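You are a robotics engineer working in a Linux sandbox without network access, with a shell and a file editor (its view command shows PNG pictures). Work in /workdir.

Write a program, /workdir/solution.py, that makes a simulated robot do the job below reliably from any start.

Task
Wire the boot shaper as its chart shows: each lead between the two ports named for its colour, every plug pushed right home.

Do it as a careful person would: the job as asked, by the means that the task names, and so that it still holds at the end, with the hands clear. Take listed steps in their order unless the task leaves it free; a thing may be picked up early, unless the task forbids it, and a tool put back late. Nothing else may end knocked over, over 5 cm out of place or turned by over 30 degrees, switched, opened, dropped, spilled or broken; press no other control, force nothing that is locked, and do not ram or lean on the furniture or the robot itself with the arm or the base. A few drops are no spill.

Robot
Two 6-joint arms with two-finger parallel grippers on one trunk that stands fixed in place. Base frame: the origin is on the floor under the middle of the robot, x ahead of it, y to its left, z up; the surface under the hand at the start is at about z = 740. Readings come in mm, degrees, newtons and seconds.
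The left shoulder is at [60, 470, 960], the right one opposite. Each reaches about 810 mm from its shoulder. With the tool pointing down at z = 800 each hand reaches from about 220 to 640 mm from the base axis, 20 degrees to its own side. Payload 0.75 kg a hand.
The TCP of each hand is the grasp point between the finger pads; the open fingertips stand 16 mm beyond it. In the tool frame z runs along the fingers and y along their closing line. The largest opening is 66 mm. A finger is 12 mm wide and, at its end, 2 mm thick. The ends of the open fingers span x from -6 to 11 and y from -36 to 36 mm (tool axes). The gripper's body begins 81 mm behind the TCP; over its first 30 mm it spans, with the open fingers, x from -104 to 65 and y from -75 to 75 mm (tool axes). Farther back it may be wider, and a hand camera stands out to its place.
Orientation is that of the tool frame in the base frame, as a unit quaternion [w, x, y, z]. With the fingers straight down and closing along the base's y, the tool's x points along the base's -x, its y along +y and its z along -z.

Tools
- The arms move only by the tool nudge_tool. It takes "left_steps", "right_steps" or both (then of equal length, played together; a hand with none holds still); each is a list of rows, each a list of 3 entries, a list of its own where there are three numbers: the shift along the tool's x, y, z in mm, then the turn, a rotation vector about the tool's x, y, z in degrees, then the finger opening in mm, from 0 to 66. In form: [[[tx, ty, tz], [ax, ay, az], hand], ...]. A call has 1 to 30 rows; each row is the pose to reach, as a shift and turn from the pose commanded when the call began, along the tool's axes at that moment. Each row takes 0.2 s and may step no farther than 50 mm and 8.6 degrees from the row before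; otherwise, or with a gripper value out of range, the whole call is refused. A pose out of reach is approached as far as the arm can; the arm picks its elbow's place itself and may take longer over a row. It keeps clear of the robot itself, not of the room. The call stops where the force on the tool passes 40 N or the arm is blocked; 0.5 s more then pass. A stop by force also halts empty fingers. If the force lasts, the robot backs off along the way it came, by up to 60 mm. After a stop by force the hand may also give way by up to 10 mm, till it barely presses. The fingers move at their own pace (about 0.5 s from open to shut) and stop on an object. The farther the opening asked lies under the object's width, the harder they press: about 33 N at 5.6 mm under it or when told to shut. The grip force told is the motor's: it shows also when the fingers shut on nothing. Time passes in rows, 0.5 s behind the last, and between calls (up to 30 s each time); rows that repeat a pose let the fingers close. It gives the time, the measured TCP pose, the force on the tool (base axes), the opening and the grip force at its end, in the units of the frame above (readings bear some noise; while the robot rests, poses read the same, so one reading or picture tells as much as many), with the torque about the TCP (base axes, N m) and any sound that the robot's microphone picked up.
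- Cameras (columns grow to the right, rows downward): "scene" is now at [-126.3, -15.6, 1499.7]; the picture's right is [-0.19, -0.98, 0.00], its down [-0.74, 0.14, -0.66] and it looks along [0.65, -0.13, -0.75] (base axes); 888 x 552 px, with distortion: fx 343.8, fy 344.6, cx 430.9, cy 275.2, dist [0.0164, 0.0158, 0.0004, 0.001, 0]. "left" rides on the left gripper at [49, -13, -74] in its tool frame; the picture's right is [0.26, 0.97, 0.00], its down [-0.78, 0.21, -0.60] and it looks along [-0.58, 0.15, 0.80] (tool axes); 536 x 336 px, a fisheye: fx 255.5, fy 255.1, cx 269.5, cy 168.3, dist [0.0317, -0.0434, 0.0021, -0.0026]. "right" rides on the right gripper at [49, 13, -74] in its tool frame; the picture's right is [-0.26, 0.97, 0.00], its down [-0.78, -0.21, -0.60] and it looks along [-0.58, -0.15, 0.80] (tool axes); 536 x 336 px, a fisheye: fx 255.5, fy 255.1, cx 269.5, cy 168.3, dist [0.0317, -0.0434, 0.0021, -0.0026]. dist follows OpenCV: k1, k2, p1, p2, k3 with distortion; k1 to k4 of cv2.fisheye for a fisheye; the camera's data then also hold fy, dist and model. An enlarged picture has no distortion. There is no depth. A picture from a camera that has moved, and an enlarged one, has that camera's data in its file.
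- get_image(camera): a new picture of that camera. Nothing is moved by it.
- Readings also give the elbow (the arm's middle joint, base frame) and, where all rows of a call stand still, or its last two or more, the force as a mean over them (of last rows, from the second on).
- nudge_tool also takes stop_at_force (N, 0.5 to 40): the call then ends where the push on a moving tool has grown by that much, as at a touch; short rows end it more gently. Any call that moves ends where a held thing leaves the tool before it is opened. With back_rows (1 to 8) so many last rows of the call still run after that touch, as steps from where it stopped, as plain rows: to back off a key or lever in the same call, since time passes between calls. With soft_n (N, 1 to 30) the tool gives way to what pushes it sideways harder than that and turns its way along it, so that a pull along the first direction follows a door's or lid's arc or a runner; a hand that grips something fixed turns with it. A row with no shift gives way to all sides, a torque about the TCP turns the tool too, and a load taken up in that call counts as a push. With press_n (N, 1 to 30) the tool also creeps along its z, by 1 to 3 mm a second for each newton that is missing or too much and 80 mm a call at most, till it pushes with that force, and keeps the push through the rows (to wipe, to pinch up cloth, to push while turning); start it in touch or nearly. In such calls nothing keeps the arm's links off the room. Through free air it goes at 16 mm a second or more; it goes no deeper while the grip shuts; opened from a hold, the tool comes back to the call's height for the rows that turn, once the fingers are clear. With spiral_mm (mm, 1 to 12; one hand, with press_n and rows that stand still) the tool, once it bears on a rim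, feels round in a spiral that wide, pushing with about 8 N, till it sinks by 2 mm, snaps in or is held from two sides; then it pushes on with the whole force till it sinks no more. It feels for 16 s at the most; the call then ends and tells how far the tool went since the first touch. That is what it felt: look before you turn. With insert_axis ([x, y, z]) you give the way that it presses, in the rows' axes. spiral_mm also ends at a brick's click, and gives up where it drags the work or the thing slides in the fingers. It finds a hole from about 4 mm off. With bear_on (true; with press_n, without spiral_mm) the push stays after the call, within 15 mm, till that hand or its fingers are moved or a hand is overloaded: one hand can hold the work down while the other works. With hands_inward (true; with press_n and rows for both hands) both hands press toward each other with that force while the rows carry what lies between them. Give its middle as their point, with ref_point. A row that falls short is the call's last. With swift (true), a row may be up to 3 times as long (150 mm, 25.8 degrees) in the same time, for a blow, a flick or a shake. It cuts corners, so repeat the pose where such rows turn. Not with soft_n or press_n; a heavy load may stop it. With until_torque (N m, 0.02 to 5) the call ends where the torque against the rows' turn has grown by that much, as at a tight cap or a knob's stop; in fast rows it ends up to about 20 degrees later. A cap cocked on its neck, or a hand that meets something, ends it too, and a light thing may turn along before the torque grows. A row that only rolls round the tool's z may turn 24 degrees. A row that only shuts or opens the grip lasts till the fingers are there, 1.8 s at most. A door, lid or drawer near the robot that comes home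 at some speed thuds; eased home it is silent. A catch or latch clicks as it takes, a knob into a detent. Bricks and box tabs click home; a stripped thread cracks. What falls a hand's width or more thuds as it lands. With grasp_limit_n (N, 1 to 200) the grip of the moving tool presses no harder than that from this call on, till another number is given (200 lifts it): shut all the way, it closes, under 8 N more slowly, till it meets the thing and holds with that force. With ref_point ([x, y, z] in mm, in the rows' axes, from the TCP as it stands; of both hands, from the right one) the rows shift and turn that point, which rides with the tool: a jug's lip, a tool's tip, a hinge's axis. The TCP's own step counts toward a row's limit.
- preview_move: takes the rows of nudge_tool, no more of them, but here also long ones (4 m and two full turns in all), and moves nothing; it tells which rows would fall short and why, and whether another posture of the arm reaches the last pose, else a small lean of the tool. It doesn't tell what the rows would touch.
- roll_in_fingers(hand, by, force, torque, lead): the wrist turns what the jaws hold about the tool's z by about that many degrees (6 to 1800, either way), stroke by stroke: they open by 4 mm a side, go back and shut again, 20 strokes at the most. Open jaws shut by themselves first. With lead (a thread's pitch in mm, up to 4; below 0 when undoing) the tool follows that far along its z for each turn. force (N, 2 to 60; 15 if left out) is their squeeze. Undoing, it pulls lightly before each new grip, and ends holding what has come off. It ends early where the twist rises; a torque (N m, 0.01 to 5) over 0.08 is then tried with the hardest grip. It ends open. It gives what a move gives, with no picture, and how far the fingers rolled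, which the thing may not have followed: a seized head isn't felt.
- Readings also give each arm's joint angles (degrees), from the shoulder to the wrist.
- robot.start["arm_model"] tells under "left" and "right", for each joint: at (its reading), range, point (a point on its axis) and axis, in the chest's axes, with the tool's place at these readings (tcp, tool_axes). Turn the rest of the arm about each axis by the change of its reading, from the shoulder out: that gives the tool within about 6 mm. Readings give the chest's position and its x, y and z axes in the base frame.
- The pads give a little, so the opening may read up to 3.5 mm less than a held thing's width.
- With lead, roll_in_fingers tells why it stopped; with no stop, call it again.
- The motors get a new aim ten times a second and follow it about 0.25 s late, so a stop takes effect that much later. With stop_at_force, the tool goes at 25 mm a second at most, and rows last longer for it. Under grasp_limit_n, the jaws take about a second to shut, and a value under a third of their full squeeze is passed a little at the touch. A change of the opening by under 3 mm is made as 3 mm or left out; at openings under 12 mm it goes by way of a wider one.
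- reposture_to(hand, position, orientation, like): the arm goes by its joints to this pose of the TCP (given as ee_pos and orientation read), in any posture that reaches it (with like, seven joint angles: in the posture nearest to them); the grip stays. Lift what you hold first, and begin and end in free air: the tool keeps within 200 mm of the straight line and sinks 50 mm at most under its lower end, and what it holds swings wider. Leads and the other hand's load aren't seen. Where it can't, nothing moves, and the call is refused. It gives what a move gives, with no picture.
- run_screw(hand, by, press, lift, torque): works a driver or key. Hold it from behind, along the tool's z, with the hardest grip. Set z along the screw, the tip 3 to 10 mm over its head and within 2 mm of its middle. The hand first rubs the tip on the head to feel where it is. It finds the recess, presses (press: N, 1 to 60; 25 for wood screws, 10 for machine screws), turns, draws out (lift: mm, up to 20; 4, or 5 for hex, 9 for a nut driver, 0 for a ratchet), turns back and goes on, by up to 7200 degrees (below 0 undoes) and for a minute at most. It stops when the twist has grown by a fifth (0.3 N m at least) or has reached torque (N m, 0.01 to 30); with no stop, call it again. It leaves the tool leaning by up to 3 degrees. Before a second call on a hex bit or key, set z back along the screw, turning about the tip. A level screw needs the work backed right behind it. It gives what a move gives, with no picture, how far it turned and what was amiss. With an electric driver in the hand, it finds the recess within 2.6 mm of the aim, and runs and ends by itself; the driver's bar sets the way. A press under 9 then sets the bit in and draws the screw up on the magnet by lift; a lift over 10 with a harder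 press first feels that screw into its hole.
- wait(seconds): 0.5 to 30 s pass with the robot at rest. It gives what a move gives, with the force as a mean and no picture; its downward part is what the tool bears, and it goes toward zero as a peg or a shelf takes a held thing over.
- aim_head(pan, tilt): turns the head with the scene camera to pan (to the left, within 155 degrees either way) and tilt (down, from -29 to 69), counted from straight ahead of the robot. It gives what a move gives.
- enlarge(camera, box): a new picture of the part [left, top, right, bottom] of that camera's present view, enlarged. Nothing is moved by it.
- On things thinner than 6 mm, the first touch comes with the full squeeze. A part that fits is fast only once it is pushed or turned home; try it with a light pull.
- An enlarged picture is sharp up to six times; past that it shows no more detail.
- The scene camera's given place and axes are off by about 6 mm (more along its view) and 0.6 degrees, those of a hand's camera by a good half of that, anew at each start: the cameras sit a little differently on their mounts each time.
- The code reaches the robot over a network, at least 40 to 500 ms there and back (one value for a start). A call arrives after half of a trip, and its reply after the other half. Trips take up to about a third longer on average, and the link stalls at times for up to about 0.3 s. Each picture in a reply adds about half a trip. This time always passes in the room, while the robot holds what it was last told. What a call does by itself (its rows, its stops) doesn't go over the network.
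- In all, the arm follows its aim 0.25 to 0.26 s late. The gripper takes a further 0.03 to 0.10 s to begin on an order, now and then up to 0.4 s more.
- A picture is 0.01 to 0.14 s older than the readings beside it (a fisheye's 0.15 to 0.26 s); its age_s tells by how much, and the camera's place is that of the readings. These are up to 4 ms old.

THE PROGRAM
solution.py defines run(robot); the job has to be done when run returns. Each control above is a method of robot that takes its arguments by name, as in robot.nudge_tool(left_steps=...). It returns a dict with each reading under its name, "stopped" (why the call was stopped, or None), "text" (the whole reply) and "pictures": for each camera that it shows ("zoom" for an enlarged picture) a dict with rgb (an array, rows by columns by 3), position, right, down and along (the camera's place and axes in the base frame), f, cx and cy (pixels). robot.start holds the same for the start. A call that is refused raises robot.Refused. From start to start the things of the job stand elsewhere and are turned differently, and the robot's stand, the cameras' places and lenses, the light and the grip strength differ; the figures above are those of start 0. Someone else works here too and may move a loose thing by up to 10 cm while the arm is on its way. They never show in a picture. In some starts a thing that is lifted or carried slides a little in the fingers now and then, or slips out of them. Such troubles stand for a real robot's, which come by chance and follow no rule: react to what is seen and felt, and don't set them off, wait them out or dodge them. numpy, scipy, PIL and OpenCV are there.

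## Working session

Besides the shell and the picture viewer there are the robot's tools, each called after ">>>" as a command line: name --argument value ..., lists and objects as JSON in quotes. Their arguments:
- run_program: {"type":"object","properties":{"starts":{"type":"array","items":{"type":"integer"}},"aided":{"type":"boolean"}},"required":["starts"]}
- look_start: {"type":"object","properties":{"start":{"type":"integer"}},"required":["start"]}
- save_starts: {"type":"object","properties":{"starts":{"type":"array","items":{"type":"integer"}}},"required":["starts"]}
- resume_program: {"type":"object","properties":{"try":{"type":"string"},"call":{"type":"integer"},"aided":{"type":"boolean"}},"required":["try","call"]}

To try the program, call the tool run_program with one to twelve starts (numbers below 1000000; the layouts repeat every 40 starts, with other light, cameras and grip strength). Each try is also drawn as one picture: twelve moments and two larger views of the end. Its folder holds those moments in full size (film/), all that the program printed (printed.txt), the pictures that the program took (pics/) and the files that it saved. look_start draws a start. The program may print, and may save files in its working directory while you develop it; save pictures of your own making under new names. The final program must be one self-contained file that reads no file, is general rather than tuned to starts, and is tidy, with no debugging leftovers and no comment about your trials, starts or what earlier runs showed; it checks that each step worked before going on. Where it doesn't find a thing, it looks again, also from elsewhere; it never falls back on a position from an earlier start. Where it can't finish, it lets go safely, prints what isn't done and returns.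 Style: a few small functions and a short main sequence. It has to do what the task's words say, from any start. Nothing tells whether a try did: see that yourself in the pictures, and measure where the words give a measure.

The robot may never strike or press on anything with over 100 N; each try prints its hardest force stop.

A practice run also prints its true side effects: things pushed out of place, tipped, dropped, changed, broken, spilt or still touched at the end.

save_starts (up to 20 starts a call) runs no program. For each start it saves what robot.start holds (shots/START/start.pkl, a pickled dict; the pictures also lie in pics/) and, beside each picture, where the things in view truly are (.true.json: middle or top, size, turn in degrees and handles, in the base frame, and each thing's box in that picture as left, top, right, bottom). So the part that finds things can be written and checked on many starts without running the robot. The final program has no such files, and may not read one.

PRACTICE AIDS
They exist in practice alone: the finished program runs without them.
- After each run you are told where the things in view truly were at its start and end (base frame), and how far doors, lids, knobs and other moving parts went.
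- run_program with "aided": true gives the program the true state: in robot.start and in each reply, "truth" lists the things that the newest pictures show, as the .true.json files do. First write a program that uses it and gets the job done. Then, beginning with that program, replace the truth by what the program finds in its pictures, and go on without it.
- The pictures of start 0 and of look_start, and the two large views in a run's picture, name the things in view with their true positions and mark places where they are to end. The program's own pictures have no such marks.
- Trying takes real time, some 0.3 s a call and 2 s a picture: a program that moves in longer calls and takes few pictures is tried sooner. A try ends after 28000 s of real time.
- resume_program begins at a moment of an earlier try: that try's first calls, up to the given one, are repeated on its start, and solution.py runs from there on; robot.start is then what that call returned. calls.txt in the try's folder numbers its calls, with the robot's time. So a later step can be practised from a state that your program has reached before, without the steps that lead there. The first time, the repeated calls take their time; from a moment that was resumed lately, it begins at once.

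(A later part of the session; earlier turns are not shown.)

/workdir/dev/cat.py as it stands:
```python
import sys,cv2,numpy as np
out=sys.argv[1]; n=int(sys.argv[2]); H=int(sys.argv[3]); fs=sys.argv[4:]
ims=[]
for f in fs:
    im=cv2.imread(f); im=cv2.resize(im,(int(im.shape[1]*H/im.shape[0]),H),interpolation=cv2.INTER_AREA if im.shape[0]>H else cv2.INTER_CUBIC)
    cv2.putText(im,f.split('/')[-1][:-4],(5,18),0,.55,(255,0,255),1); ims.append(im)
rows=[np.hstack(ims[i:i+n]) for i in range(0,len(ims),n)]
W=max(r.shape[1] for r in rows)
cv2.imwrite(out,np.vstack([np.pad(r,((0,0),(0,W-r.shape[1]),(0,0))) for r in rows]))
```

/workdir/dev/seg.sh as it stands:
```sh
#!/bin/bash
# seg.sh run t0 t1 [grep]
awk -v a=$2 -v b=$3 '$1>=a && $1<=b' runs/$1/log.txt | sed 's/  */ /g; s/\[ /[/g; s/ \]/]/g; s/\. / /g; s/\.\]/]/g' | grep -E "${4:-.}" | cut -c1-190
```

>>> run_program --starts '[26,27,28,29,30,32,33,34,35,37,38,39]' --aided true

```text
start 26: the program ran to its end; ended at 1167 s after 540 calls; force stops 1, the hardest at 40 N; side effects: none; picture: runs/032_start26/film.png
truly, at the start (base frame, mm): red lead middle [468.0, 316.0, 743.0]; red plug middle [376.0, 442.0, 747.0], turned -53.0 degrees; red plug middle [469.0, 159.0, 747.0], turned -116.0 degrees; green lead middle [378.0, -275.0, 744.0]; green plug middle [328.0, -137.0, 746.0], turned 4.0 degrees; green plug middle [335.0, -416.0, 746.0], turned 155.0 degrees; black lead middle [498.0, 352.0, 744.0]; black plug middle [480.0, 499.0, 746.0], turned -74.0 degrees; black plug middle [416.0, 228.0, 746.0], turned 171.0 degrees; yellow lead middle [450.0, -182.0, 743.0]; yellow plug middle [472.0, -34.0, 746.0], turned -27.0 degrees; yellow plug middle [344.0, -288.0, 746.0], turned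 -3.0 degrees; blue lead middle [498.0, -272.0, 744.0]; blue plug middle [421.0, -138.0, 747.0], turned -26.0 degrees; blue plug middle [485.0, -427.0, 747.0], turned -113.0 degrees
truly, at the end (base frame, mm): red lead middle [597.0, 224.0, 814.0]; red plug middle [579.0, 290.0, 789.0], turned -5.0 degrees; red plug middle [582.0, 112.0, 789.0], turned 178.0 degrees; green lead middle [561.0, 121.0, 825.0]; green plug middle [582.0, 56.0, 797.0], turned -14.0 degrees; green plug middle [578.0, 234.0, 800.0], turned -178.0 degrees; black lead middle [488.0, -3.0, 843.0]; black plug middle [582.0, 0.0, 797.0], turned -21.0 degrees; black plug middle [394.0, 0.0, 797.0], turned 85.0 degrees; yellow lead middle [565.0, -153.0, 814.0]; yellow plug middle [579.0, -234.0, 797.0], turned 0.0 degrees; yellow plug middle [582.0, -56.0, 797.0], turned 7.0 degrees; blue lead middle [583.0, -204.0, 828.0]; blue plug middle [579.0, -290.0, 789.0], turned -103.0 degrees; blue plug middle [582.0, -112.0, 789.0], turned -178.0 degrees; pressure stud middle [317.0, 681.0, 758.0], turned -90.0 degrees
truly, parts that move: spares box lid flap turns from 90 (shut) to 0 (open) degrees: 0 at the start, 0 to 0 on the way, 0 at the end

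start 27: the program ran to its end; ended at 834 s after 460 calls; force stops 0; side effects: none; picture: runs/032_start27/film.png
truly, at the start (base frame, mm): red lead middle [401.0, 297.0, 743.0]; red plug middle [325.0, 434.0, 747.0], turned -53.0 degrees; red plug middle [378.0, 143.0, 747.0], turned -111.0 degrees; green lead middle [441.0, -139.0, 743.0]; green plug middle [407.0, 5.0, 746.0], turned -19.0 degrees; green plug middle [382.0, -274.0, 746.0], turned 135.0 degrees; black lead middle [323.0, 302.0, 743.0]; black plug middle [278.0, 444.0, 746.0], turned -18.0 degrees; black plug middle [267.0, 164.0, 746.0], turned -167.0 degrees; yellow lead middle [400.0, -364.0, 743.0]; yellow plug middle [304.0, -252.0, 746.0], turned 8.0 degrees; yellow plug middle [410.0, -511.0, 746.0], turned -149.0 degrees; blue lead middle [342.0, -237.0, 748.0]; blue plug middle [258.0, -107.0, 747.0], turned -114.0 degrees; blue plug middle [344.0, -390.0, 747.0], turned 164.0 degrees
truly, at the end (base frame, mm): red lead middle [507.0, 215.0, 848.0]; red plug middle [532.0, 112.0, 789.0], turned 5.0 degrees; red plug middle [529.0, 290.0, 789.0], turned 20.0 degrees; green lead middle [515.0, 124.0, 814.0]; green plug middle [529.0, 234.0, 797.0], turned -162.0 degrees; green plug middle [532.0, 56.0, 797.0], turned -156.0 degrees; black lead middle [466.0, 10.0, 830.0]; black plug middle [532.0, 0.0, 797.0], turned -15.0 degrees; black plug middle [344.0, 0.0, 797.0], turned -81.0 degrees; yellow lead middle [539.0, -155.0, 818.0]; yellow plug middle [532.0, -56.0, 797.0], turned -87.0 degrees; yellow plug middle [529.0, -234.0, 797.0], turned 177.0 degrees; blue lead middle [529.0, -177.0, 820.0]; blue plug middle [529.0, -290.0, 789.0], turned -15.0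 degrees; blue plug middle [532.0, -112.0, 789.0], turned 180.0 degrees; pressure stud middle [267.0, 681.0, 758.0], turned -90.0 degrees
truly, parts that move: spares box lid flap turns from 90 (shut) to 0 (open) degrees: 0 at the start, 0 to 0 on the way, 0 at the end

start 28: the program ran to its end; ended at 809 s after 415 calls; force stops 0; side effects: none; picture: runs/032_start28/film.png
truly, at the start (base frame, mm): red lead middle [475.0, 200.0, 743.0]; red plug middle [409.0, 342.0, 747.0], turned -57.0 degrees; red plug middle [440.0, 47.0, 747.0], turned -116.0 degrees; green lead middle [482.0, -385.0, 759.0]; green plug middle [426.0, -249.0, 746.0], turned -148.0 degrees; green plug middle [533.0, -508.0, 746.0], turned 71.0 degrees; black lead middle [398.0, 361.0, 743.0]; black plug middle [313.0, 483.0, 746.0], turned -1.0 degrees; black plug middle [385.0, 212.0, 746.0], turned -150.0 degrees; yellow lead middle [361.0, -216.0, 743.0]; yellow plug middle [311.0, -77.0, 746.0], turned -10.0 degrees; yellow plug middle [318.0, -357.0, 746.0], turned -172.0 degrees; blue lead middle [441.0, -254.0, 743.0]; blue plug middle [379.0, -111.0, 747.0], turned -51.0 degrees; blue plug middle [411.0, -406.0, 747.0], turned -116.0 degrees
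truly, at the end (base frame, mm): red lead middle [594.0, 222.0, 833.0]; red plug middle [579.0, 290.0, 789.0], turned 17.0 degrees; red plug middle [582.0, 112.0, 789.0], turned 179.0 degrees; green lead middle [565.0, 137.0, 847.0]; green plug middle [579.0, 234.0, 797.0], turned 1.0 degrees; green plug middle [582.0, 56.0, 797.0], turned 165.0 degrees; black lead middle [489.0, -8.0, 830.0]; black plug middle [582.0, 0.0, 797.0], turned -23.0 degrees; black plug middle [394.0, 0.0, 797.0], turned 94.0 degrees; yellow lead middle [591.0, -140.0, 816.0]; yellow plug middle [582.0, -56.0, 797.0], turned 12.0 degrees; yellow plug middle [579.0, -234.0, 797.0], turned 175.0 degrees; blue lead middle [565.0, -179.0, 817.0]; blue plug middle [579.0, -290.0, 789.0], turned -3.0 degrees; blue plug middle [582.0, -112.0, 789.0], turned 180.0 degrees; pressure stud middle [317.0, 681.0, 758.0], turned -90.0 degrees
truly, parts that move: spares box lid flap turns from 90 (shut) to 0 (open) degrees: 0 at the start, 0 to 0 on the way, 0 at the end

start 29: the program ran to its end; ended at 911 s after 504 calls; force stops 1, the hardest at 40 N; side effects: none; picture: runs/032_start29/film.png
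truly, at the start (base frame, mm): red lead middle [392.0, 310.0, 743.0]; red plug middle [368.0, 466.0, 747.0], turned -71.0 degrees; red plug middle [317.0, 174.0, 747.0], turned -136.0 degrees; green lead middle [402.0, -183.0, 757.0]; green plug middle [351.0, -45.0, 746.0], turned -61.0 degrees; green plug middle [380.0, -324.0, 746.0], turned -59.0 degrees; black lead middle [337.0, 399.0, 743.0]; black plug middle [297.0, 555.0, 746.0], turned 73.0 degrees; black plug middle [289.0, 275.0, 746.0], turned -170.0 degrees; yellow lead middle [242.0, -160.0, 743.0]; yellow plug middle [204.0, -17.0, 746.0], turned -18.0 degrees; yellow plug middle [187.0, -297.0, 746.0], turned -174.0 degrees; blue lead middle [407.0, -216.0, 744.0]; blue plug middle [393.0, -51.0, 747.0], turned 177.0 degrees; blue plug middle [482.0, -333.0, 747.0], turned -173.0 degrees
truly, at the end (base frame, mm): red lead middle [471.0, 260.0, 857.0]; red plug middle [482.0, 162.0, 789.0], turned 0.0 degrees; red plug middle [479.0, 340.0, 789.0], turned -53.0 degrees; green lead middle [464.0, 175.0, 824.0]; green plug middle [479.0, 284.0, 797.0], turned 93.0 degrees; green plug middle [482.0, 106.0, 797.0], turned -131.0 degrees; black lead middle [406.0, 38.0, 813.0]; black plug middle [482.0, 50.0, 797.0], turned -1.0 degrees; black plug middle [294.0, 50.0, 797.0], turned -82.0 degrees; yellow lead middle [489.0, -109.0, 823.0]; yellow plug middle [479.0, -184.0, 797.0], turned -1.0 degrees; yellow plug middle [482.0, -6.0, 797.0], turned 4.0 degrees; blue lead middle [498.0, -140.0, 823.0]; blue plug middle [479.0, -240.0, 789.0], turned 3.0 degrees; blue plug middle [482.0, -62.0, 789.0], turned -178.0 degrees; spares box lid flap middle [372.0, -627.0, 741.0], turned to 0.0 degrees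 (shut 90.0, open 0.0)
truly, parts that move: spares box lid flap turns from 90 (shut) to 0 (open) degrees: 0 at the start, 0 to 0 on the way, 0 at the end; spares box left lid wing turns from 90 (shut) to 0 (open) degrees: 0 at the start, 0 to 0 on the way, 0 at the end; spares box lid turns from 90 (shut) to 0 (open) degrees: 0 at the start, 0 to 0 on the way, 0 at the end

start 30: the program ran to its end; ended at 875 s after 476 calls; force stops 1, the hardest at 40 N; side effects: none; picture: runs/032_start30/film.png
truly, at the start (base frame, mm): red lead middle [433.0, 318.0, 743.0]; red plug middle [394.0, 469.0, 747.0], turned -65.0 degrees; red plug middle [372.0, 174.0, 747.0], turned -71.0 degrees; green lead middle [371.0, -223.0, 743.0]; green plug middle [320.0, -84.0, 746.0], turned -10.0 degrees; green plug middle [328.0, -364.0, 746.0], turned -174.0 degrees; black lead middle [319.0, 203.0, 743.0]; black plug middle [311.0, 350.0, 746.0], turned -30.0 degrees; black plug middle [231.0, 81.0, 746.0], turned 173.0 degrees; yellow lead middle [293.0, -226.0, 743.0]; yellow plug middle [266.0, -81.0, 746.0], turned -22.0 degrees; yellow plug middle [228.0, -359.0, 746.0], turned -179.0 degrees; blue lead middle [450.0, -155.0, 743.0]; blue plug middle [396.0, -12.0, 747.0], turned -44.0 degrees; blue plug middle [442.0, -305.0, 747.0], turned -76.0 degrees
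truly, at the end (base frame, mm): red lead middle [536.0, 262.0, 860.0]; red plug middle [532.0, 162.0, 789.0], turned -3.0 degrees; red plug middle [529.0, 340.0, 789.0], turned -54.0 degrees; green lead middle [512.0, 172.0, 822.0]; green plug middle [532.0, 106.0, 797.0], turned -3.0 degrees; green plug middle [529.0, 284.0, 797.0], turned -171.0 degrees; black lead middle [452.0, 15.0, 850.0]; black plug middle [532.0, 50.0, 797.0], turned -6.0 degrees; black plug middle [344.0, 50.0, 797.0], turned 94.0 degrees; yellow lead middle [518.0, -126.0, 834.0]; yellow plug middle [529.0, -184.0, 797.0], turned -2.0 degrees; yellow plug middle [532.0, -7.0, 797.0], turned -168.0 degrees; blue lead middle [513.0, -143.0, 838.0]; blue plug middle [529.0, -240.0, 789.0], turned 176.0 degrees; blue plug middle [532.0, -62.0, 789.0], turned -179.0 degrees; spares box lid flap middle [422.0, -627.0, 741.0], turned to 0.0 degrees (shut 90.0, open 0.0)
truly, parts that move: spares box lid flap turns from 90 (shut) to 0 (open) degrees: 0 at the start, 0 to 0 on the way, 0 at the end

start 32: the program ran to its end; ended at 1333 s after 601 calls; force stops 7, the hardest at 40 N; side effects: none; picture: runs/032_start32/film.png
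truly, at the start (base frame, mm): red lead middle [322.0, 189.0, 744.0]; red plug middle [334.0, 342.0, 747.0], turned -138.0 degrees; red plug middle [399.0, 54.0, 747.0], turned -2.0 degrees; green lead middle [358.0, -207.0, 744.0]; green plug middle [363.0, -60.0, 746.0], turned 176.0 degrees; green plug middle [265.0, -322.0, 746.0], turned -177.0 degrees; black lead middle [343.0, 415.0, 743.0]; black plug middle [303.0, 558.0, 746.0], turned -18.0 degrees; black plug middle [284.0, 279.0, 746.0], turned -173.0 degrees; yellow lead middle [289.0, -271.0, 743.0]; yellow plug middle [234.0, -134.0, 746.0], turned 113.0 degrees; yellow plug middle [251.0, -413.0, 746.0], turned -174.0 degrees; blue lead middle [244.0, -96.0, 743.0]; blue plug middle [191.0, 50.0, 747.0], turned -54.0 degrees; blue plug middle [204.0, -245.0, 747.0], turned -122.0 degrees
truly, at the end (base frame, mm): red lead middle [469.0, 259.0, 827.0]; red plug middle [479.0, 340.0, 789.0], turned -47.0 degrees; red plug middle [482.0, 162.0, 789.0], turned 179.0 degrees; green lead middle [463.0, 175.0, 822.0]; green plug middle [479.0, 284.0, 797.0], turned -85.0 degrees; green plug middle [482.0, 106.0, 797.0], turned -146.0 degrees; black lead middle [385.0, 41.0, 819.0]; black plug middle [482.0, 50.0, 797.0], turned 0.0 degrees; black plug middle [294.0, 50.0, 797.0], turned 87.0 degrees; yellow lead middle [490.0, -88.0, 817.0]; yellow plug middle [482.0, -6.0, 797.0], turned 3.0 degrees; yellow plug middle [479.0, -184.0, 797.0], turned 176.0 degrees; blue lead middle [487.0, -162.0, 826.0]; blue plug middle [479.0, -240.0, 789.0], turned -4.0 degrees; blue plug middle [482.0, -62.0, 789.0], turned 0.0 degrees; spares box lid flap middle [372.0, -627.0, 741.0], turned to 0.0 degrees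 (shut 90.0, open 0.0)
truly, parts that move: spares box lid flap turns from 90 (shut) to 0 (open) degrees: 0 at the start, 0 to 0 on the way, 0 at the end; spares box left lid wing turns from 90 (shut) to 0 (open) degrees: 0 at the start, 0 to 0 on the way, 0 at the end; spares box lid turns from 90 (shut) to 0 (open) degrees: 0 at the start, 0 to 0 on the way, 0 at the end

start 33: the program ran to its end; ended at 1548 s after 799 calls; force stops 4, the hardest at 40 N; side effects: none; picture: runs/032_start33/film.png
truly, at the start (base frame, mm): red lead middle [454.0, 300.0, 743.0]; red plug middle [364.0, 428.0, 747.0], turned -54.0 degrees; red plug middle [447.0, 144.0, 747.0], turned -106.0 degrees; green lead middle [471.0, -205.0, 745.0]; green plug middle [480.0, -58.0, 746.0], turned -45.0 degrees; green plug middle [371.0, -310.0, 746.0], turned 162.0 degrees; black lead middle [388.0, 398.0, 744.0]; black plug middle [348.0, 541.0, 746.0], turned -71.0 degrees; black plug middle [327.0, 262.0, 746.0], turned 171.0 degrees; yellow lead middle [335.0, -237.0, 743.0]; yellow plug middle [296.0, -95.0, 746.0], turned -14.0 degrees; yellow plug middle [280.0, -374.0, 746.0], turned -178.0 degrees; blue lead middle [472.0, -196.0, 744.0]; blue plug middle [392.0, -66.0, 747.0], turned -121.0 degrees; blue plug middle [446.0, -349.0, 747.0], turned -8.0 degrees
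truly, at the end (base frame, mm): red lead middle [591.0, 272.0, 814.0]; red plug middle [579.0, 340.0, 789.0], turned 5.0 degrees; red plug middle [582.0, 162.0, 789.0], turned 174.0 degrees; green lead middle [582.0, 199.0, 840.0]; green plug middle [582.0, 106.0, 797.0], turned -3.0 degrees; green plug middle [579.0, 284.0, 797.0], turned -174.0 degrees; black lead middle [506.0, 88.0, 856.0]; black plug middle [394.0, 50.0, 797.0], turned 3.0 degrees; black plug middle [582.0, 50.0, 797.0], turned 163.0 degrees; yellow lead middle [597.0, -97.0, 825.0]; yellow plug middle [582.0, -6.0, 797.0], turned 17.0 degrees; yellow plug middle [579.0, -184.0, 797.0], turned -179.0 degrees; blue lead middle [554.0, -153.0, 838.0]; blue plug middle [579.0, -240.0, 789.0], turned -3.0 degrees; blue plug middle [582.0, -62.0, 789.0], turned 101.0 degrees; spares box lid flap middle [472.0, -627.0, 741.0], turned to 0.0 degrees (shut 90.0, open 0.0)
truly, parts that move: spares box lid flap turns from 90 (shut) to 0 (open) degrees: 0 at the start, 0 to 0 on the way, 0 at the end

start 34: the program ran to its end; ended at 1324 s after 680 calls; force stops 2, the hardest at 40 N; side effects: none; picture: runs/032_start34/film.png
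truly, at the start (base frame, mm): red lead middle [399.0, 233.0, 745.0]; red plug middle [452.0, 378.0, 747.0], turned -140.0 degrees; red plug middle [439.0, 82.0, 747.0], turned -41.0 degrees; green lead middle [373.0, -299.0, 743.0]; green plug middle [337.0, -156.0, 746.0], turned -99.0 degrees; green plug middle [316.0, -435.0, 746.0], turned -120.0 degrees; black lead middle [405.0, 227.0, 743.0]; black plug middle [399.0, 376.0, 746.0], turned -34.0 degrees; black plug middle [314.0, 109.0, 746.0], turned 178.0 degrees; yellow lead middle [380.0, -436.0, 744.0]; yellow plug middle [350.0, -292.0, 746.0], turned -98.0 degrees; yellow plug middle [319.0, -570.0, 746.0], turned -44.0 degrees; blue lead middle [498.0, -364.0, 765.0]; blue plug middle [420.0, -234.0, 747.0], turned -22.0 degrees; blue plug middle [530.0, -509.0, 747.0], turned 56.0 degrees
truly, at the end (base frame, mm): red lead middle [513.0, 132.0, 815.0]; red plug middle [532.0, 62.0, 789.0], turned -1.0 degrees; red plug middle [529.0, 240.0, 789.0], turned -1.0 degrees; green lead middle [515.0, 72.0, 818.0]; green plug middle [529.0, 184.0, 797.0], turned 178.0 degrees; green plug middle [532.0, 6.0, 797.0], turned -160.0 degrees; black lead middle [453.0, -71.0, 811.0]; black plug middle [532.0, -50.0, 797.0], turned -27.0 degrees; black plug middle [344.0, -50.0, 797.0], turned -90.0 degrees; yellow lead middle [523.0, -225.0, 822.0]; yellow plug middle [532.0, -106.0, 797.0], turned -180.0 degrees; yellow plug middle [529.0, -284.0, 797.0], turned 180.0 degrees; blue lead middle [498.0, -234.0, 851.0]; blue plug middle [529.0, -340.0, 789.0], turned 51.0 degrees; blue plug middle [532.0, -162.0, 789.0], turned -180.0 degrees; pressure stud middle [267.0, 631.0, 758.0], turned -90.0 degrees
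truly, parts that move: spares box lid flap turns from 90 (shut) to 0 (open) degrees: 0 at the start, 0 to 0 on the way, 0 at the end

start 35: the program ran to its end; ended at 752 s after 447 calls; force stops 1, the hardest at 43 N; side effects: none; picture: runs/032_start35/film.png
truly, at the start (base frame, mm): red lead middle [330.0, 408.0, 743.0]; red plug middle [269.0, 551.0, 747.0], turned -59.0 degrees; red plug middle [291.0, 256.0, 747.0], turned -117.0 degrees; green lead middle [308.0, -144.0, 743.0]; green plug middle [265.0, -2.0, 746.0], turned -15.0 degrees; green plug middle [258.0, -282.0, 746.0], turned -174.0 degrees; black lead middle [289.0, 392.0, 743.0]; black plug middle [237.0, 532.0, 746.0], turned -15.0 degrees; black plug middle [240.0, 252.0, 746.0], turned -164.0 degrees; yellow lead middle [244.0, -161.0, 743.0]; yellow plug middle [204.0, -19.0, 746.0], turned -17.0 degrees; yellow plug middle [192.0, -299.0, 746.0], turned -173.0 degrees; blue lead middle [407.0, -134.0, 745.0]; blue plug middle [431.0, 8.0, 747.0], turned -122.0 degrees; blue plug middle [371.0, -282.0, 747.0], turned -108.0 degrees
truly, at the end (base frame, mm): red lead middle [451.0, 326.0, 842.0]; red plug middle [482.0, 262.0, 789.0], turned -2.0 degrees; red plug middle [479.0, 440.0, 789.0], turned 119.0 degrees; green lead middle [480.0, 294.0, 862.0]; green plug middle [482.0, 206.0, 797.0], turned 0.0 degrees; green plug middle [479.0, 384.0, 797.0], turned -154.0 degrees; black lead middle [417.0, 169.0, 832.0]; black plug middle [294.0, 150.0, 797.0], turned -97.0 degrees; black plug middle [482.0, 150.0, 797.0], turned -176.0 degrees; yellow lead middle [475.0, -24.0, 837.0]; yellow plug middle [479.0, -84.0, 797.0], turned -6.0 degrees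; yellow plug middle [482.0, 94.0, 797.0], turned -151.0 degrees; blue lead middle [489.0, -54.0, 834.0]; blue plug middle [479.0, -140.0, 789.0], turned -3.0 degrees; blue plug middle [482.0, 38.0, 789.0], turned -155.0 degrees; spares box lid flap middle [372.0, -527.0, 741.0], turned to 0.0 degrees (shut 90.0, open 0.0)
truly, parts that move: spares box lid flap turns from 90 (shut) to 0 (open) degrees: 0 at the start, 0 to 0 on the way, 0 at the end; spares box left lid wing turns from 90 (shut) to 0 (open) degrees: 0 at the start, 0 to 0 on the way, 0 at the end

start 37: the program ran to its end; ended at 1030 s after 578 calls; force stops 1, the hardest at 49 N; side effects: none; picture: runs/032_start37/film.png
truly, at the start (base frame, mm): red lead middle [398.0, 306.0, 746.0]; red plug middle [369.0, 449.0, 747.0], turned -126.0 degrees; red plug middle [409.0, 156.0, 747.0], turned -44.0 degrees; green lead middle [405.0, -103.0, 756.0]; green plug middle [374.0, 41.0, 746.0], turned 143.0 degrees; green plug middle [349.0, -238.0, 746.0], turned 178.0 degrees; black lead middle [280.0, 345.0, 743.0]; black plug middle [226.0, 484.0, 746.0], turned -14.0 degrees; black plug middle [233.0, 204.0, 746.0], turned -163.0 degrees; yellow lead middle [256.0, -156.0, 743.0]; yellow plug middle [196.0, -21.0, 746.0], turned -9.0 degrees; yellow plug middle [224.0, -300.0, 746.0], turned -165.0 degrees; blue lead middle [443.0, -298.0, 743.0]; blue plug middle [392.0, -143.0, 747.0], turned 134.0 degrees; blue plug middle [419.0, -438.0, 747.0], turned -111.0 degrees
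truly, at the end (base frame, mm): red lead middle [503.0, 255.0, 868.0]; red plug middle [479.0, 340.0, 789.0], turned 20.0 degrees; red plug middle [482.0, 162.0, 789.0], turned -173.0 degrees; green lead middle [458.0, 180.0, 812.0]; green plug middle [482.0, 106.0, 797.0], turned 5.0 degrees; green plug middle [479.0, 284.0, 797.0], turned -154.0 degrees; black lead middle [415.0, 84.0, 828.0]; black plug middle [482.0, 50.0, 797.0], turned 6.0 degrees; black plug middle [294.0, 50.0, 797.0], turned -78.0 degrees; yellow lead middle [481.0, -112.0, 830.0]; yellow plug middle [479.0, -184.0, 797.0], turned -6.0 degrees; yellow plug middle [482.0, -6.0, 797.0], turned 0.0 degrees; blue lead middle [451.0, -151.0, 859.0]; blue plug middle [479.0, -240.0, 789.0], turned 164.0 degrees; blue plug middle [482.0, -62.0, 789.0], turned 178.0 degrees; spares box lid flap middle [372.0, -627.0, 741.0], turned to 0.0 degrees (shut 90.0, open 0.0)
truly, parts that move: spares box lid flap turns from 90 (shut) to 0 (open) degrees: 0 at the start, 0 to 0 on the way, 0 at the end

start 38: the program ran to its end; ended at 1011 s after 501 calls; force stops 1, the hardest at 40 N; side effects: none; picture: runs/032_start38/film.png
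truly, at the start (base frame, mm): red lead middle [419.0, 495.0, 743.0]; red plug middle [320.0, 616.0, 747.0], turned -43.0 degrees; red plug middle [423.0, 338.0, 747.0], turned -101.0 degrees; green lead middle [372.0, -97.0, 743.0]; green plug middle [335.0, 46.0, 746.0], turned -16.0 degrees; green plug middle [316.0, -233.0, 746.0], turned 97.0 degrees; black lead middle [323.0, 461.0, 743.0]; black plug middle [274.0, 602.0, 746.0], turned -16.0 degrees; black plug middle [271.0, 322.0, 746.0], turned -165.0 degrees; yellow lead middle [327.0, -159.0, 746.0]; yellow plug middle [283.0, -26.0, 746.0], turned -12.0 degrees; yellow plug middle [290.0, -306.0, 746.0], turned 155.0 degrees; blue lead middle [456.0, -61.0, 744.0]; blue plug middle [436.0, 92.0, 747.0], turned -59.0 degrees; blue plug middle [446.0, -203.0, 747.0], turned -54.0 degrees
truly, at the end (base frame, mm): red lead middle [580.0, 348.0, 853.0]; red plug middle [529.0, 440.0, 789.0], turned -35.0 degrees; red plug middle [532.0, 262.0, 789.0], turned -177.0 degrees; green lead middle [521.0, 271.0, 818.0]; green plug middle [532.0, 206.0, 797.0], turned 5.0 degrees; green plug middle [529.0, 384.0, 797.0], turned -152.0 degrees; black lead middle [466.0, 154.0, 816.0]; black plug middle [532.0, 150.0, 797.0], turned 4.0 degrees; black plug middle [344.0, 150.0, 797.0], turned -101.0 degrees; yellow lead middle [551.0, 23.0, 845.0]; yellow plug middle [532.0, 94.0, 797.0], turned 7.0 degrees; yellow plug middle [529.0, -84.0, 797.0], turned 179.0 degrees; blue lead middle [521.0, -64.0, 817.0]; blue plug middle [529.0, -140.0, 790.0], turned 92.0 degrees; blue plug middle [532.0, 38.0, 789.0], turned -153.0 degrees; spares box lid flap middle [422.0, -527.0, 741.0], turned to 0.0 degrees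 (shut 90.0, open 0.0)
truly, parts that move: spares box lid flap turns from 90 (shut) to 0 (open) degrees: 0 at the start, 0 to 0 on the way, 0 at the end

start 39: the program ran to its end; ended at 1067 s after 594 calls; force stops 4, the hardest at 42 N; side effects: none; picture: runs/032_start39/film.png
truly, at the start (base frame, mm): red lead middle [482.0, 378.0, 756.0]; red plug middle [506.0, 544.0, 747.0], turned 160.0 degrees; red plug middle [452.0, 253.0, 747.0], turned 86.0 degrees; green lead middle [357.0, -252.0, 743.0]; green plug middle [319.0, -109.0, 746.0], turned -17.0 degrees; green plug middle [301.0, -389.0, 746.0], turned -176.0 degrees; black lead middle [319.0, 331.0, 743.0]; black plug middle [272.0, 473.0, 746.0], turned -17.0 degrees; black plug middle [264.0, 193.0, 746.0], turned -166.0 degrees; yellow lead middle [311.0, -157.0, 748.0]; yellow plug middle [243.0, -25.0, 746.0], turned 37.0 degrees; yellow plug middle [287.0, -302.0, 746.0], turned 2.0 degrees; blue lead middle [415.0, -221.0, 743.0]; blue plug middle [367.0, -73.0, 747.0], turned -61.0 degrees; blue plug middle [370.0, -369.0, 747.0], turned -120.0 degrees
truly, at the end (base frame, mm): red lead middle [516.0, 264.0, 835.0]; red plug middle [532.0, 162.0, 789.0], turned 0.0 degrees; red plug middle [529.0, 340.0, 789.0], turned -85.0 degrees; green lead middle [487.0, 182.0, 825.0]; green plug middle [532.0, 106.0, 797.0], turned 93.0 degrees; green plug middle [529.0, 284.0, 797.0], turned 105.0 degrees; black lead middle [468.0, 54.0, 819.0]; black plug middle [532.0, 50.0, 797.0], turned -5.0 degrees; black plug middle [344.0, 50.0, 797.0], turned -95.0 degrees; yellow lead middle [549.0, -89.0, 877.0]; yellow plug middle [532.0, -6.0, 797.0], turned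 13.0 degrees; yellow plug middle [529.0, -184.0, 797.0], turned 176.0 degrees; blue lead middle [552.0, -162.0, 875.0]; blue plug middle [529.0, -240.0, 789.0], turned 175.0 degrees; blue plug middle [532.0, -62.0, 789.0], turned 180.0 degrees; spares box lid flap middle [422.0, -627.0, 741.0], turned to 0.0 degrees (shut 90.0, open 0.0)
truly, parts that move: spares box lid flap turns from 90 (shut) to 0 (open) degrees: 0 at the start, 0 to 0 on the way, 0 at the end
```

```bash
cd /workdir; python dev/sum.py runs/032_* | cut -c1-230; grep -n "INSERTED" runs/032_start26/log.txt | cut -c1-120
```

```text
== runs/032_start26 10/10 D13 R P11 R!* P14 D13 D110dsn! D21 D11 P13 P11a P11 | 1159.2 END real 2361
   268 v028 gre R (463,-89 y-144) t55/180 c26 -> (497,23 y-108) !! the fingers closed to 0.0 mm [40N] !! the right arm was held up: stopped in row 5 (right hand): th
   515 v056 blu R (485,-412 y-78) t55/0 c0 -> HEAT R DRAWN True SWEEP NECK OK e1 p10
== runs/032_start27 10/10 D12 D21 P11 P11 D12 P11 R P11 P12 D11 P11 | 831.3 END real 1708
== runs/032_start28 10/10 D12 R P11 P11s! D12 D11 D21 P13 D11 D11 D11 | 805.4 END real 1615
   227 v027 gre L (444,-76 y-156) t90/0 c45 -> (477,203 y38 p10) LEFTF PROBE SWEEP OK e1 p1
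== runs/032_start29 10/10 D11 D21 D12* P12 P12 T D11 R D14 D12 D21 Paa! D11 | 908.2 END real 1752
   763 v116 bla L (327,136 y132) t90/0 c0 -> (336,221 y102 p10) START SWITCH OUT askew askew !! the plug lies askew in the fingers
== runs/032_start30 10/10 D12 P22 Daa! P14* P11 P12 D11 P11 P11 P11 P11 | 872.4 END real 1841
   173 v027 gre L (383,-20 y-132) t55/0 c22 -> LEFTF PROBE askew askew !! the plug lies askew in the fingers
== runs/032_start32 10/10 D12 D11 R Paa! D14 D14 D11 T D11 D11 P11* D29!* D111ds!* P11 | 1324.9 END real 2453
   245 v029 gre L (381,36 y180) t90/0 c0 -> (314,218 y117 p10) LEFTF PROBE askew askew !! the plug lies askew in the fingers
   898 v105 bla L (303,549 y84) t55/0 c0 -> START [40N] [40N] [40N] e2 p9 !! the plug or the port is not to be seen
   1060 v126 bla L (309,552 y60) t55/0 c22 -> START [40N] [40N] [40N] DRAWN True SWEEP OK e1 p11
== runs/032_start33 10/10 D12 R D11 P80sn! D11s! D11 R T R D! D221ds! D11 P13 P210n* T T D12 D11a | 1542.9 END real 3486
   216 v030 gre L (501,-25 y-126) t72/0 c64 -> (438,196 y-103 p10) LEFTF PROBE SWEEP NECK e8 p0 !! the plug or the port is not to be seen
   394 v070 gre L (458,277 y66) t55/0 c0 -> LEFTF PROBE SWEEP OK e1 p1
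   714 v105 blu R (484,39 y24) t55/0 c0 -> HEAT R !! the fingers closed to 0.0 mm
   757 v108 blu R (510,56 y30) t55/0 c22 -> HEAT R DRAWN True SWEEP OK e2 p21
== runs/032_start34 10/10 D12 D11 P14 P11 P16 D11 R D11 Paa! D! Paa! D! Paa! D114n* D11 P11 | 1319.9 END real 2815
   623 v088 red L (422,159 y-156) t90/0 c13 -> (405,244 y82 p10) LEFTF HEAT askew askew !! the plug lies askew in the fingers
   711 v093 red L (425,255 y96) t55/0 c0 -> LEFTF HEAT !! the plug or the port is not to be seen
   793 v102 red L (438,266 y138) t90/0 c0 -> (404,212 y72 p10) LEFTF HEAT askew askew !! the plug lies askew in the fingers
   877 v107 red L (419,232 y126) t55/0 c26 -> LEFTF HEAT !! the plug or the port is not to be seen
   948 v114 red L (429,250 y144) t90/0 c0 -> (403,206 y72 p10) LEFTF HEAT askew askew !! the plug lies askew in the fingers
== runs/032_start35 10/10 D14 P11 D11 P12 P14* T D21 P11 P11 D11a D11 | 750.4 END real 1619
== runs/032_start37 10/10 D11 P11 P! Da! P11 P13 P13 T D11 P11 D11 P! D11a* D11 | 1027.4 END real 2108
   154 v024 gre L (403,-4 y-126) t90/0 c22 -> (314,249 y109 p10) LEFTF PROBE !! LEFT FORM PROBE cannot be told from its neighbours
   244 v031 gre L (317,240 y144) t55/0 c26 -> LEFTF PROBE askew !! LEFT FORM PROBE cannot be told from its neighbours
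   819 v114 bla L (231,483 y84) t90/0 c45 -> (336,520 y72 p10) START !! the plug slipped out of the fingers
== runs/032_start38 10/10 P12 D21 P11 D!* P! P! D! P11 D14 D11 P11 D13 D24 P11 | 1007.5 END real 2057
   260 v036 blu R (467,-25 y90) t55/0 c26 -> RIGHTF HEAT !! the fingers closed to 0.0 mm [40N] !! the right arm was held up: stopped in row 3 (right hand): th
   302 v039 blu R (485,-13 y84) t72/0 c0 -> (313,16 y124 p10) RIGHTF HEAT !! the right arm was held up: None
   328 v040 blu R (485,-13 y84) t72/0 c43 -> (335,-44 y126 p10) RIGHTF HEAT !! the right arm was held up: None
   353 v041 blu R (485,-13 y84) t55/0 c64 -> RIGHTF HEAT !! the cable has wound round the pin
== runs/032_start39 10/10 D11 D11 P11 P12 P12 R P11 P11 R! R! D12 D714n* R P11a | 1064.8 END real 2290
   590 v079 red search search L (516,196 y-24) t90/180r23 c56 -> (337,191 y172) !! it is not where it was seen
   625 v083 red search search L (517,197 y-18) t72/0r45 c63 -> (403,281 y113)
26:  90.7 INSERTED HEAT L True true [462, 340, 747]t90 [582, 112, 789]t1
59: 257.1 INSERTED PROBE L True true [582, 56, 797]t1 [456, -91, 750]t70
110: 421.1 INSERTED LEFT FORM PROBE True true [582, 56, 797]t0 [579, 234, 800]t0
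134: 504.6 INSERTED LEFT FORM HEAT True true [579, 290, 789]t1 [582, 112, 789]t1
194: 660.3 INSERTED HEAT R True true [432, -87, 747]t90 [582, -112, 789]t1
223: 752.7 INSERTED RIGHT FORM PROBE True true [579, -234, 797]t1 [396, -298, 746]t90
244: 823.4 INSERTED PROBE R True true [579, -234, 797]t0 [582, -56, 797]t1
276: 931.7 INSERTED RIGHT FORM HEAT True true [579, -290, 789]t1 [582, -112, 789]t0
306:1051.5 INSERTED START True true [581, 0, 797]t2 [491, 238, 748]t80
330:1148.7 INSERTED START SWITCH OUT True true [582, 0, 797]t1 [394, 0, 797]t0
```

```bash
cd /workdir && dev/seg.sh 032_start26 330 422 | sed 's/rot \[[^]]*\]//' | cut -c1-170; python dev/cat.py tmp/a.png 5 420 $(awk '$1>=360 && $1<=422' runs/032_start26/log.txt | grep -o ' v[0-9][0-9][0-9] ' | sed 's/ //g; s#^#runs/032_start26/#; s/$/*.jpg/') $(ls runs/032_start26/*green_final.jpg)
```

```text
 332.6 sight v032 (456,-79,753 y-134 p-23) d [-5.7 -5 6.9] [99 98 97]
 336.1 sight v033 (456,-79,752 y-134 p-21) d [-0.3 -0.6 -1.3] [100 98 95]
 346.0 down [458 -74.7 762.6] err [1.3 -3.2 -3.9] F [-5.3, 7.4, 2.9] dt 6.6 g 25.2
 347.7 grip 0 200 -> 11.3 33.3 [457.6 -73 762]
 358.5 grip 0 4 -> 11.9 6.2 [433.2 168.1 774.4]
 365.7 down [429.3 144.1 753.1] err [3.5 -5.9 -2.1] F [-7.6, 1.3, 6.6] dt 7.2 g 11.9
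 367.2 grip 0 200 -> 11.3 32.7 [429 144.1 753.1]
 369.2 held v034 True pad [-0.8 0.2 -0.7] tilt 58  [99 100 99] gap 11.3
 377.5 port v035 LEFT FORM PROBE off [6 -12 -1.2] -63:2.86 -12:4.62 -12:4.62 -7:4.52 44:3.68
 377.5 look v036 pad [-0.6 1.5 -0] tilt 60  [95 97 100] disc d [-1.4 2.4 0.6] 90 tip [-109.3 47.2] gap 72.1 lean [15 -3] tz []
 384.2 move 6 [563.8 232.9 826.4] err [-2.3 0.8 -5.9]  sag [0 -1.3 -0.3 0.3 -0.1 -0.4] 
 384.2 look v037 pad [-0.3 0.7 0.1] tilt 59  [75 93 98] disc d [-5.6 0.7 -0.1] 100 tip [-6.4 0.1] gap 22.3 lean [-1 -1] tz [(819, 1)]
 386.8 look v038 pad [-0.5 0.4 0.5] tilt 59  [92 98 89] disc d [-0.3 -0.1 0.2] 100 tip [-0.2 0.1] gap 15.7 lean [0 0] tz [(813, 1)]
 392.9 push [0 0 -6] err [1.6 0.7 0.3] F [1.9, -0.6, -3.2] g 11.3
 392.9 look v039 pad [-0.3 0.4 -0.4] tilt 61  [92 85 86] disc d [-0.2 0.5 0.2] 75 tip [0.1 0.1] gap 6.3 lean [2 0] tz [(803, 2)]
 392.9 ENTERED True az 0 q [-34 38 104 119 32 -146]
 397.6 push [0 -1 -15] err [-0.1 0 0.4] F [-2.7, 1.7, -1.6] g 11.3
 397.6 look v040 pad [-0.7 0.7 -0.2] tilt 62  [70 0 91] disc d [-6.8 0.8 2] 82 tip [6.1 -1.1] gap 0.5 lean [4 2] tz [(800, 2)]
 402.6 push [0 0 -21] err [0.2 0.2 2.2] F [-8.6, 2.8, 4.2] g 11.3
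 402.6 look v041 pad [-0.4 0.4 -0.9] tilt 63  [83 0 90] disc d [-3.1 0 0.7] 85 tip [8.8 -1.2] gap -0.6 lean [3 2] tz [(799, 2)]
 407.6 push [-1 0 -25] err [0.4 0.2 3.4] F [-8.1, 4.0, 6.4] g 11.3
 407.6 look v042 pad [-0.5 0.5 -1] tilt 63  [69 0 86] disc d [-1.5 0 0.3] 82 tip [10.4 -1.3] gap -1.1 lean [3 2] tz [(799, 2)]
 413.0 ! heard: snap
 413.0 push [-1 0 -29] err [0.3 0.4 2.5] F [-7.4, 3.9, 4.4] g 11.3
 414.5 look v043 pad [1.8 1 -1.3] tilt 62  [77 0 88] disc d [-2.3 0.3 0.3] 78 tip [12.9 -0.3] gap -0.8 lean [2 1] tz [(800, 0)]
 418.8 grip 25 200 -> 25.2 0.0 [571.4 233.8 805]
 421.1 INSERTED LEFT FORM PROBE True true [582, 56, 797]t0 [579, 234, 800]t0
```

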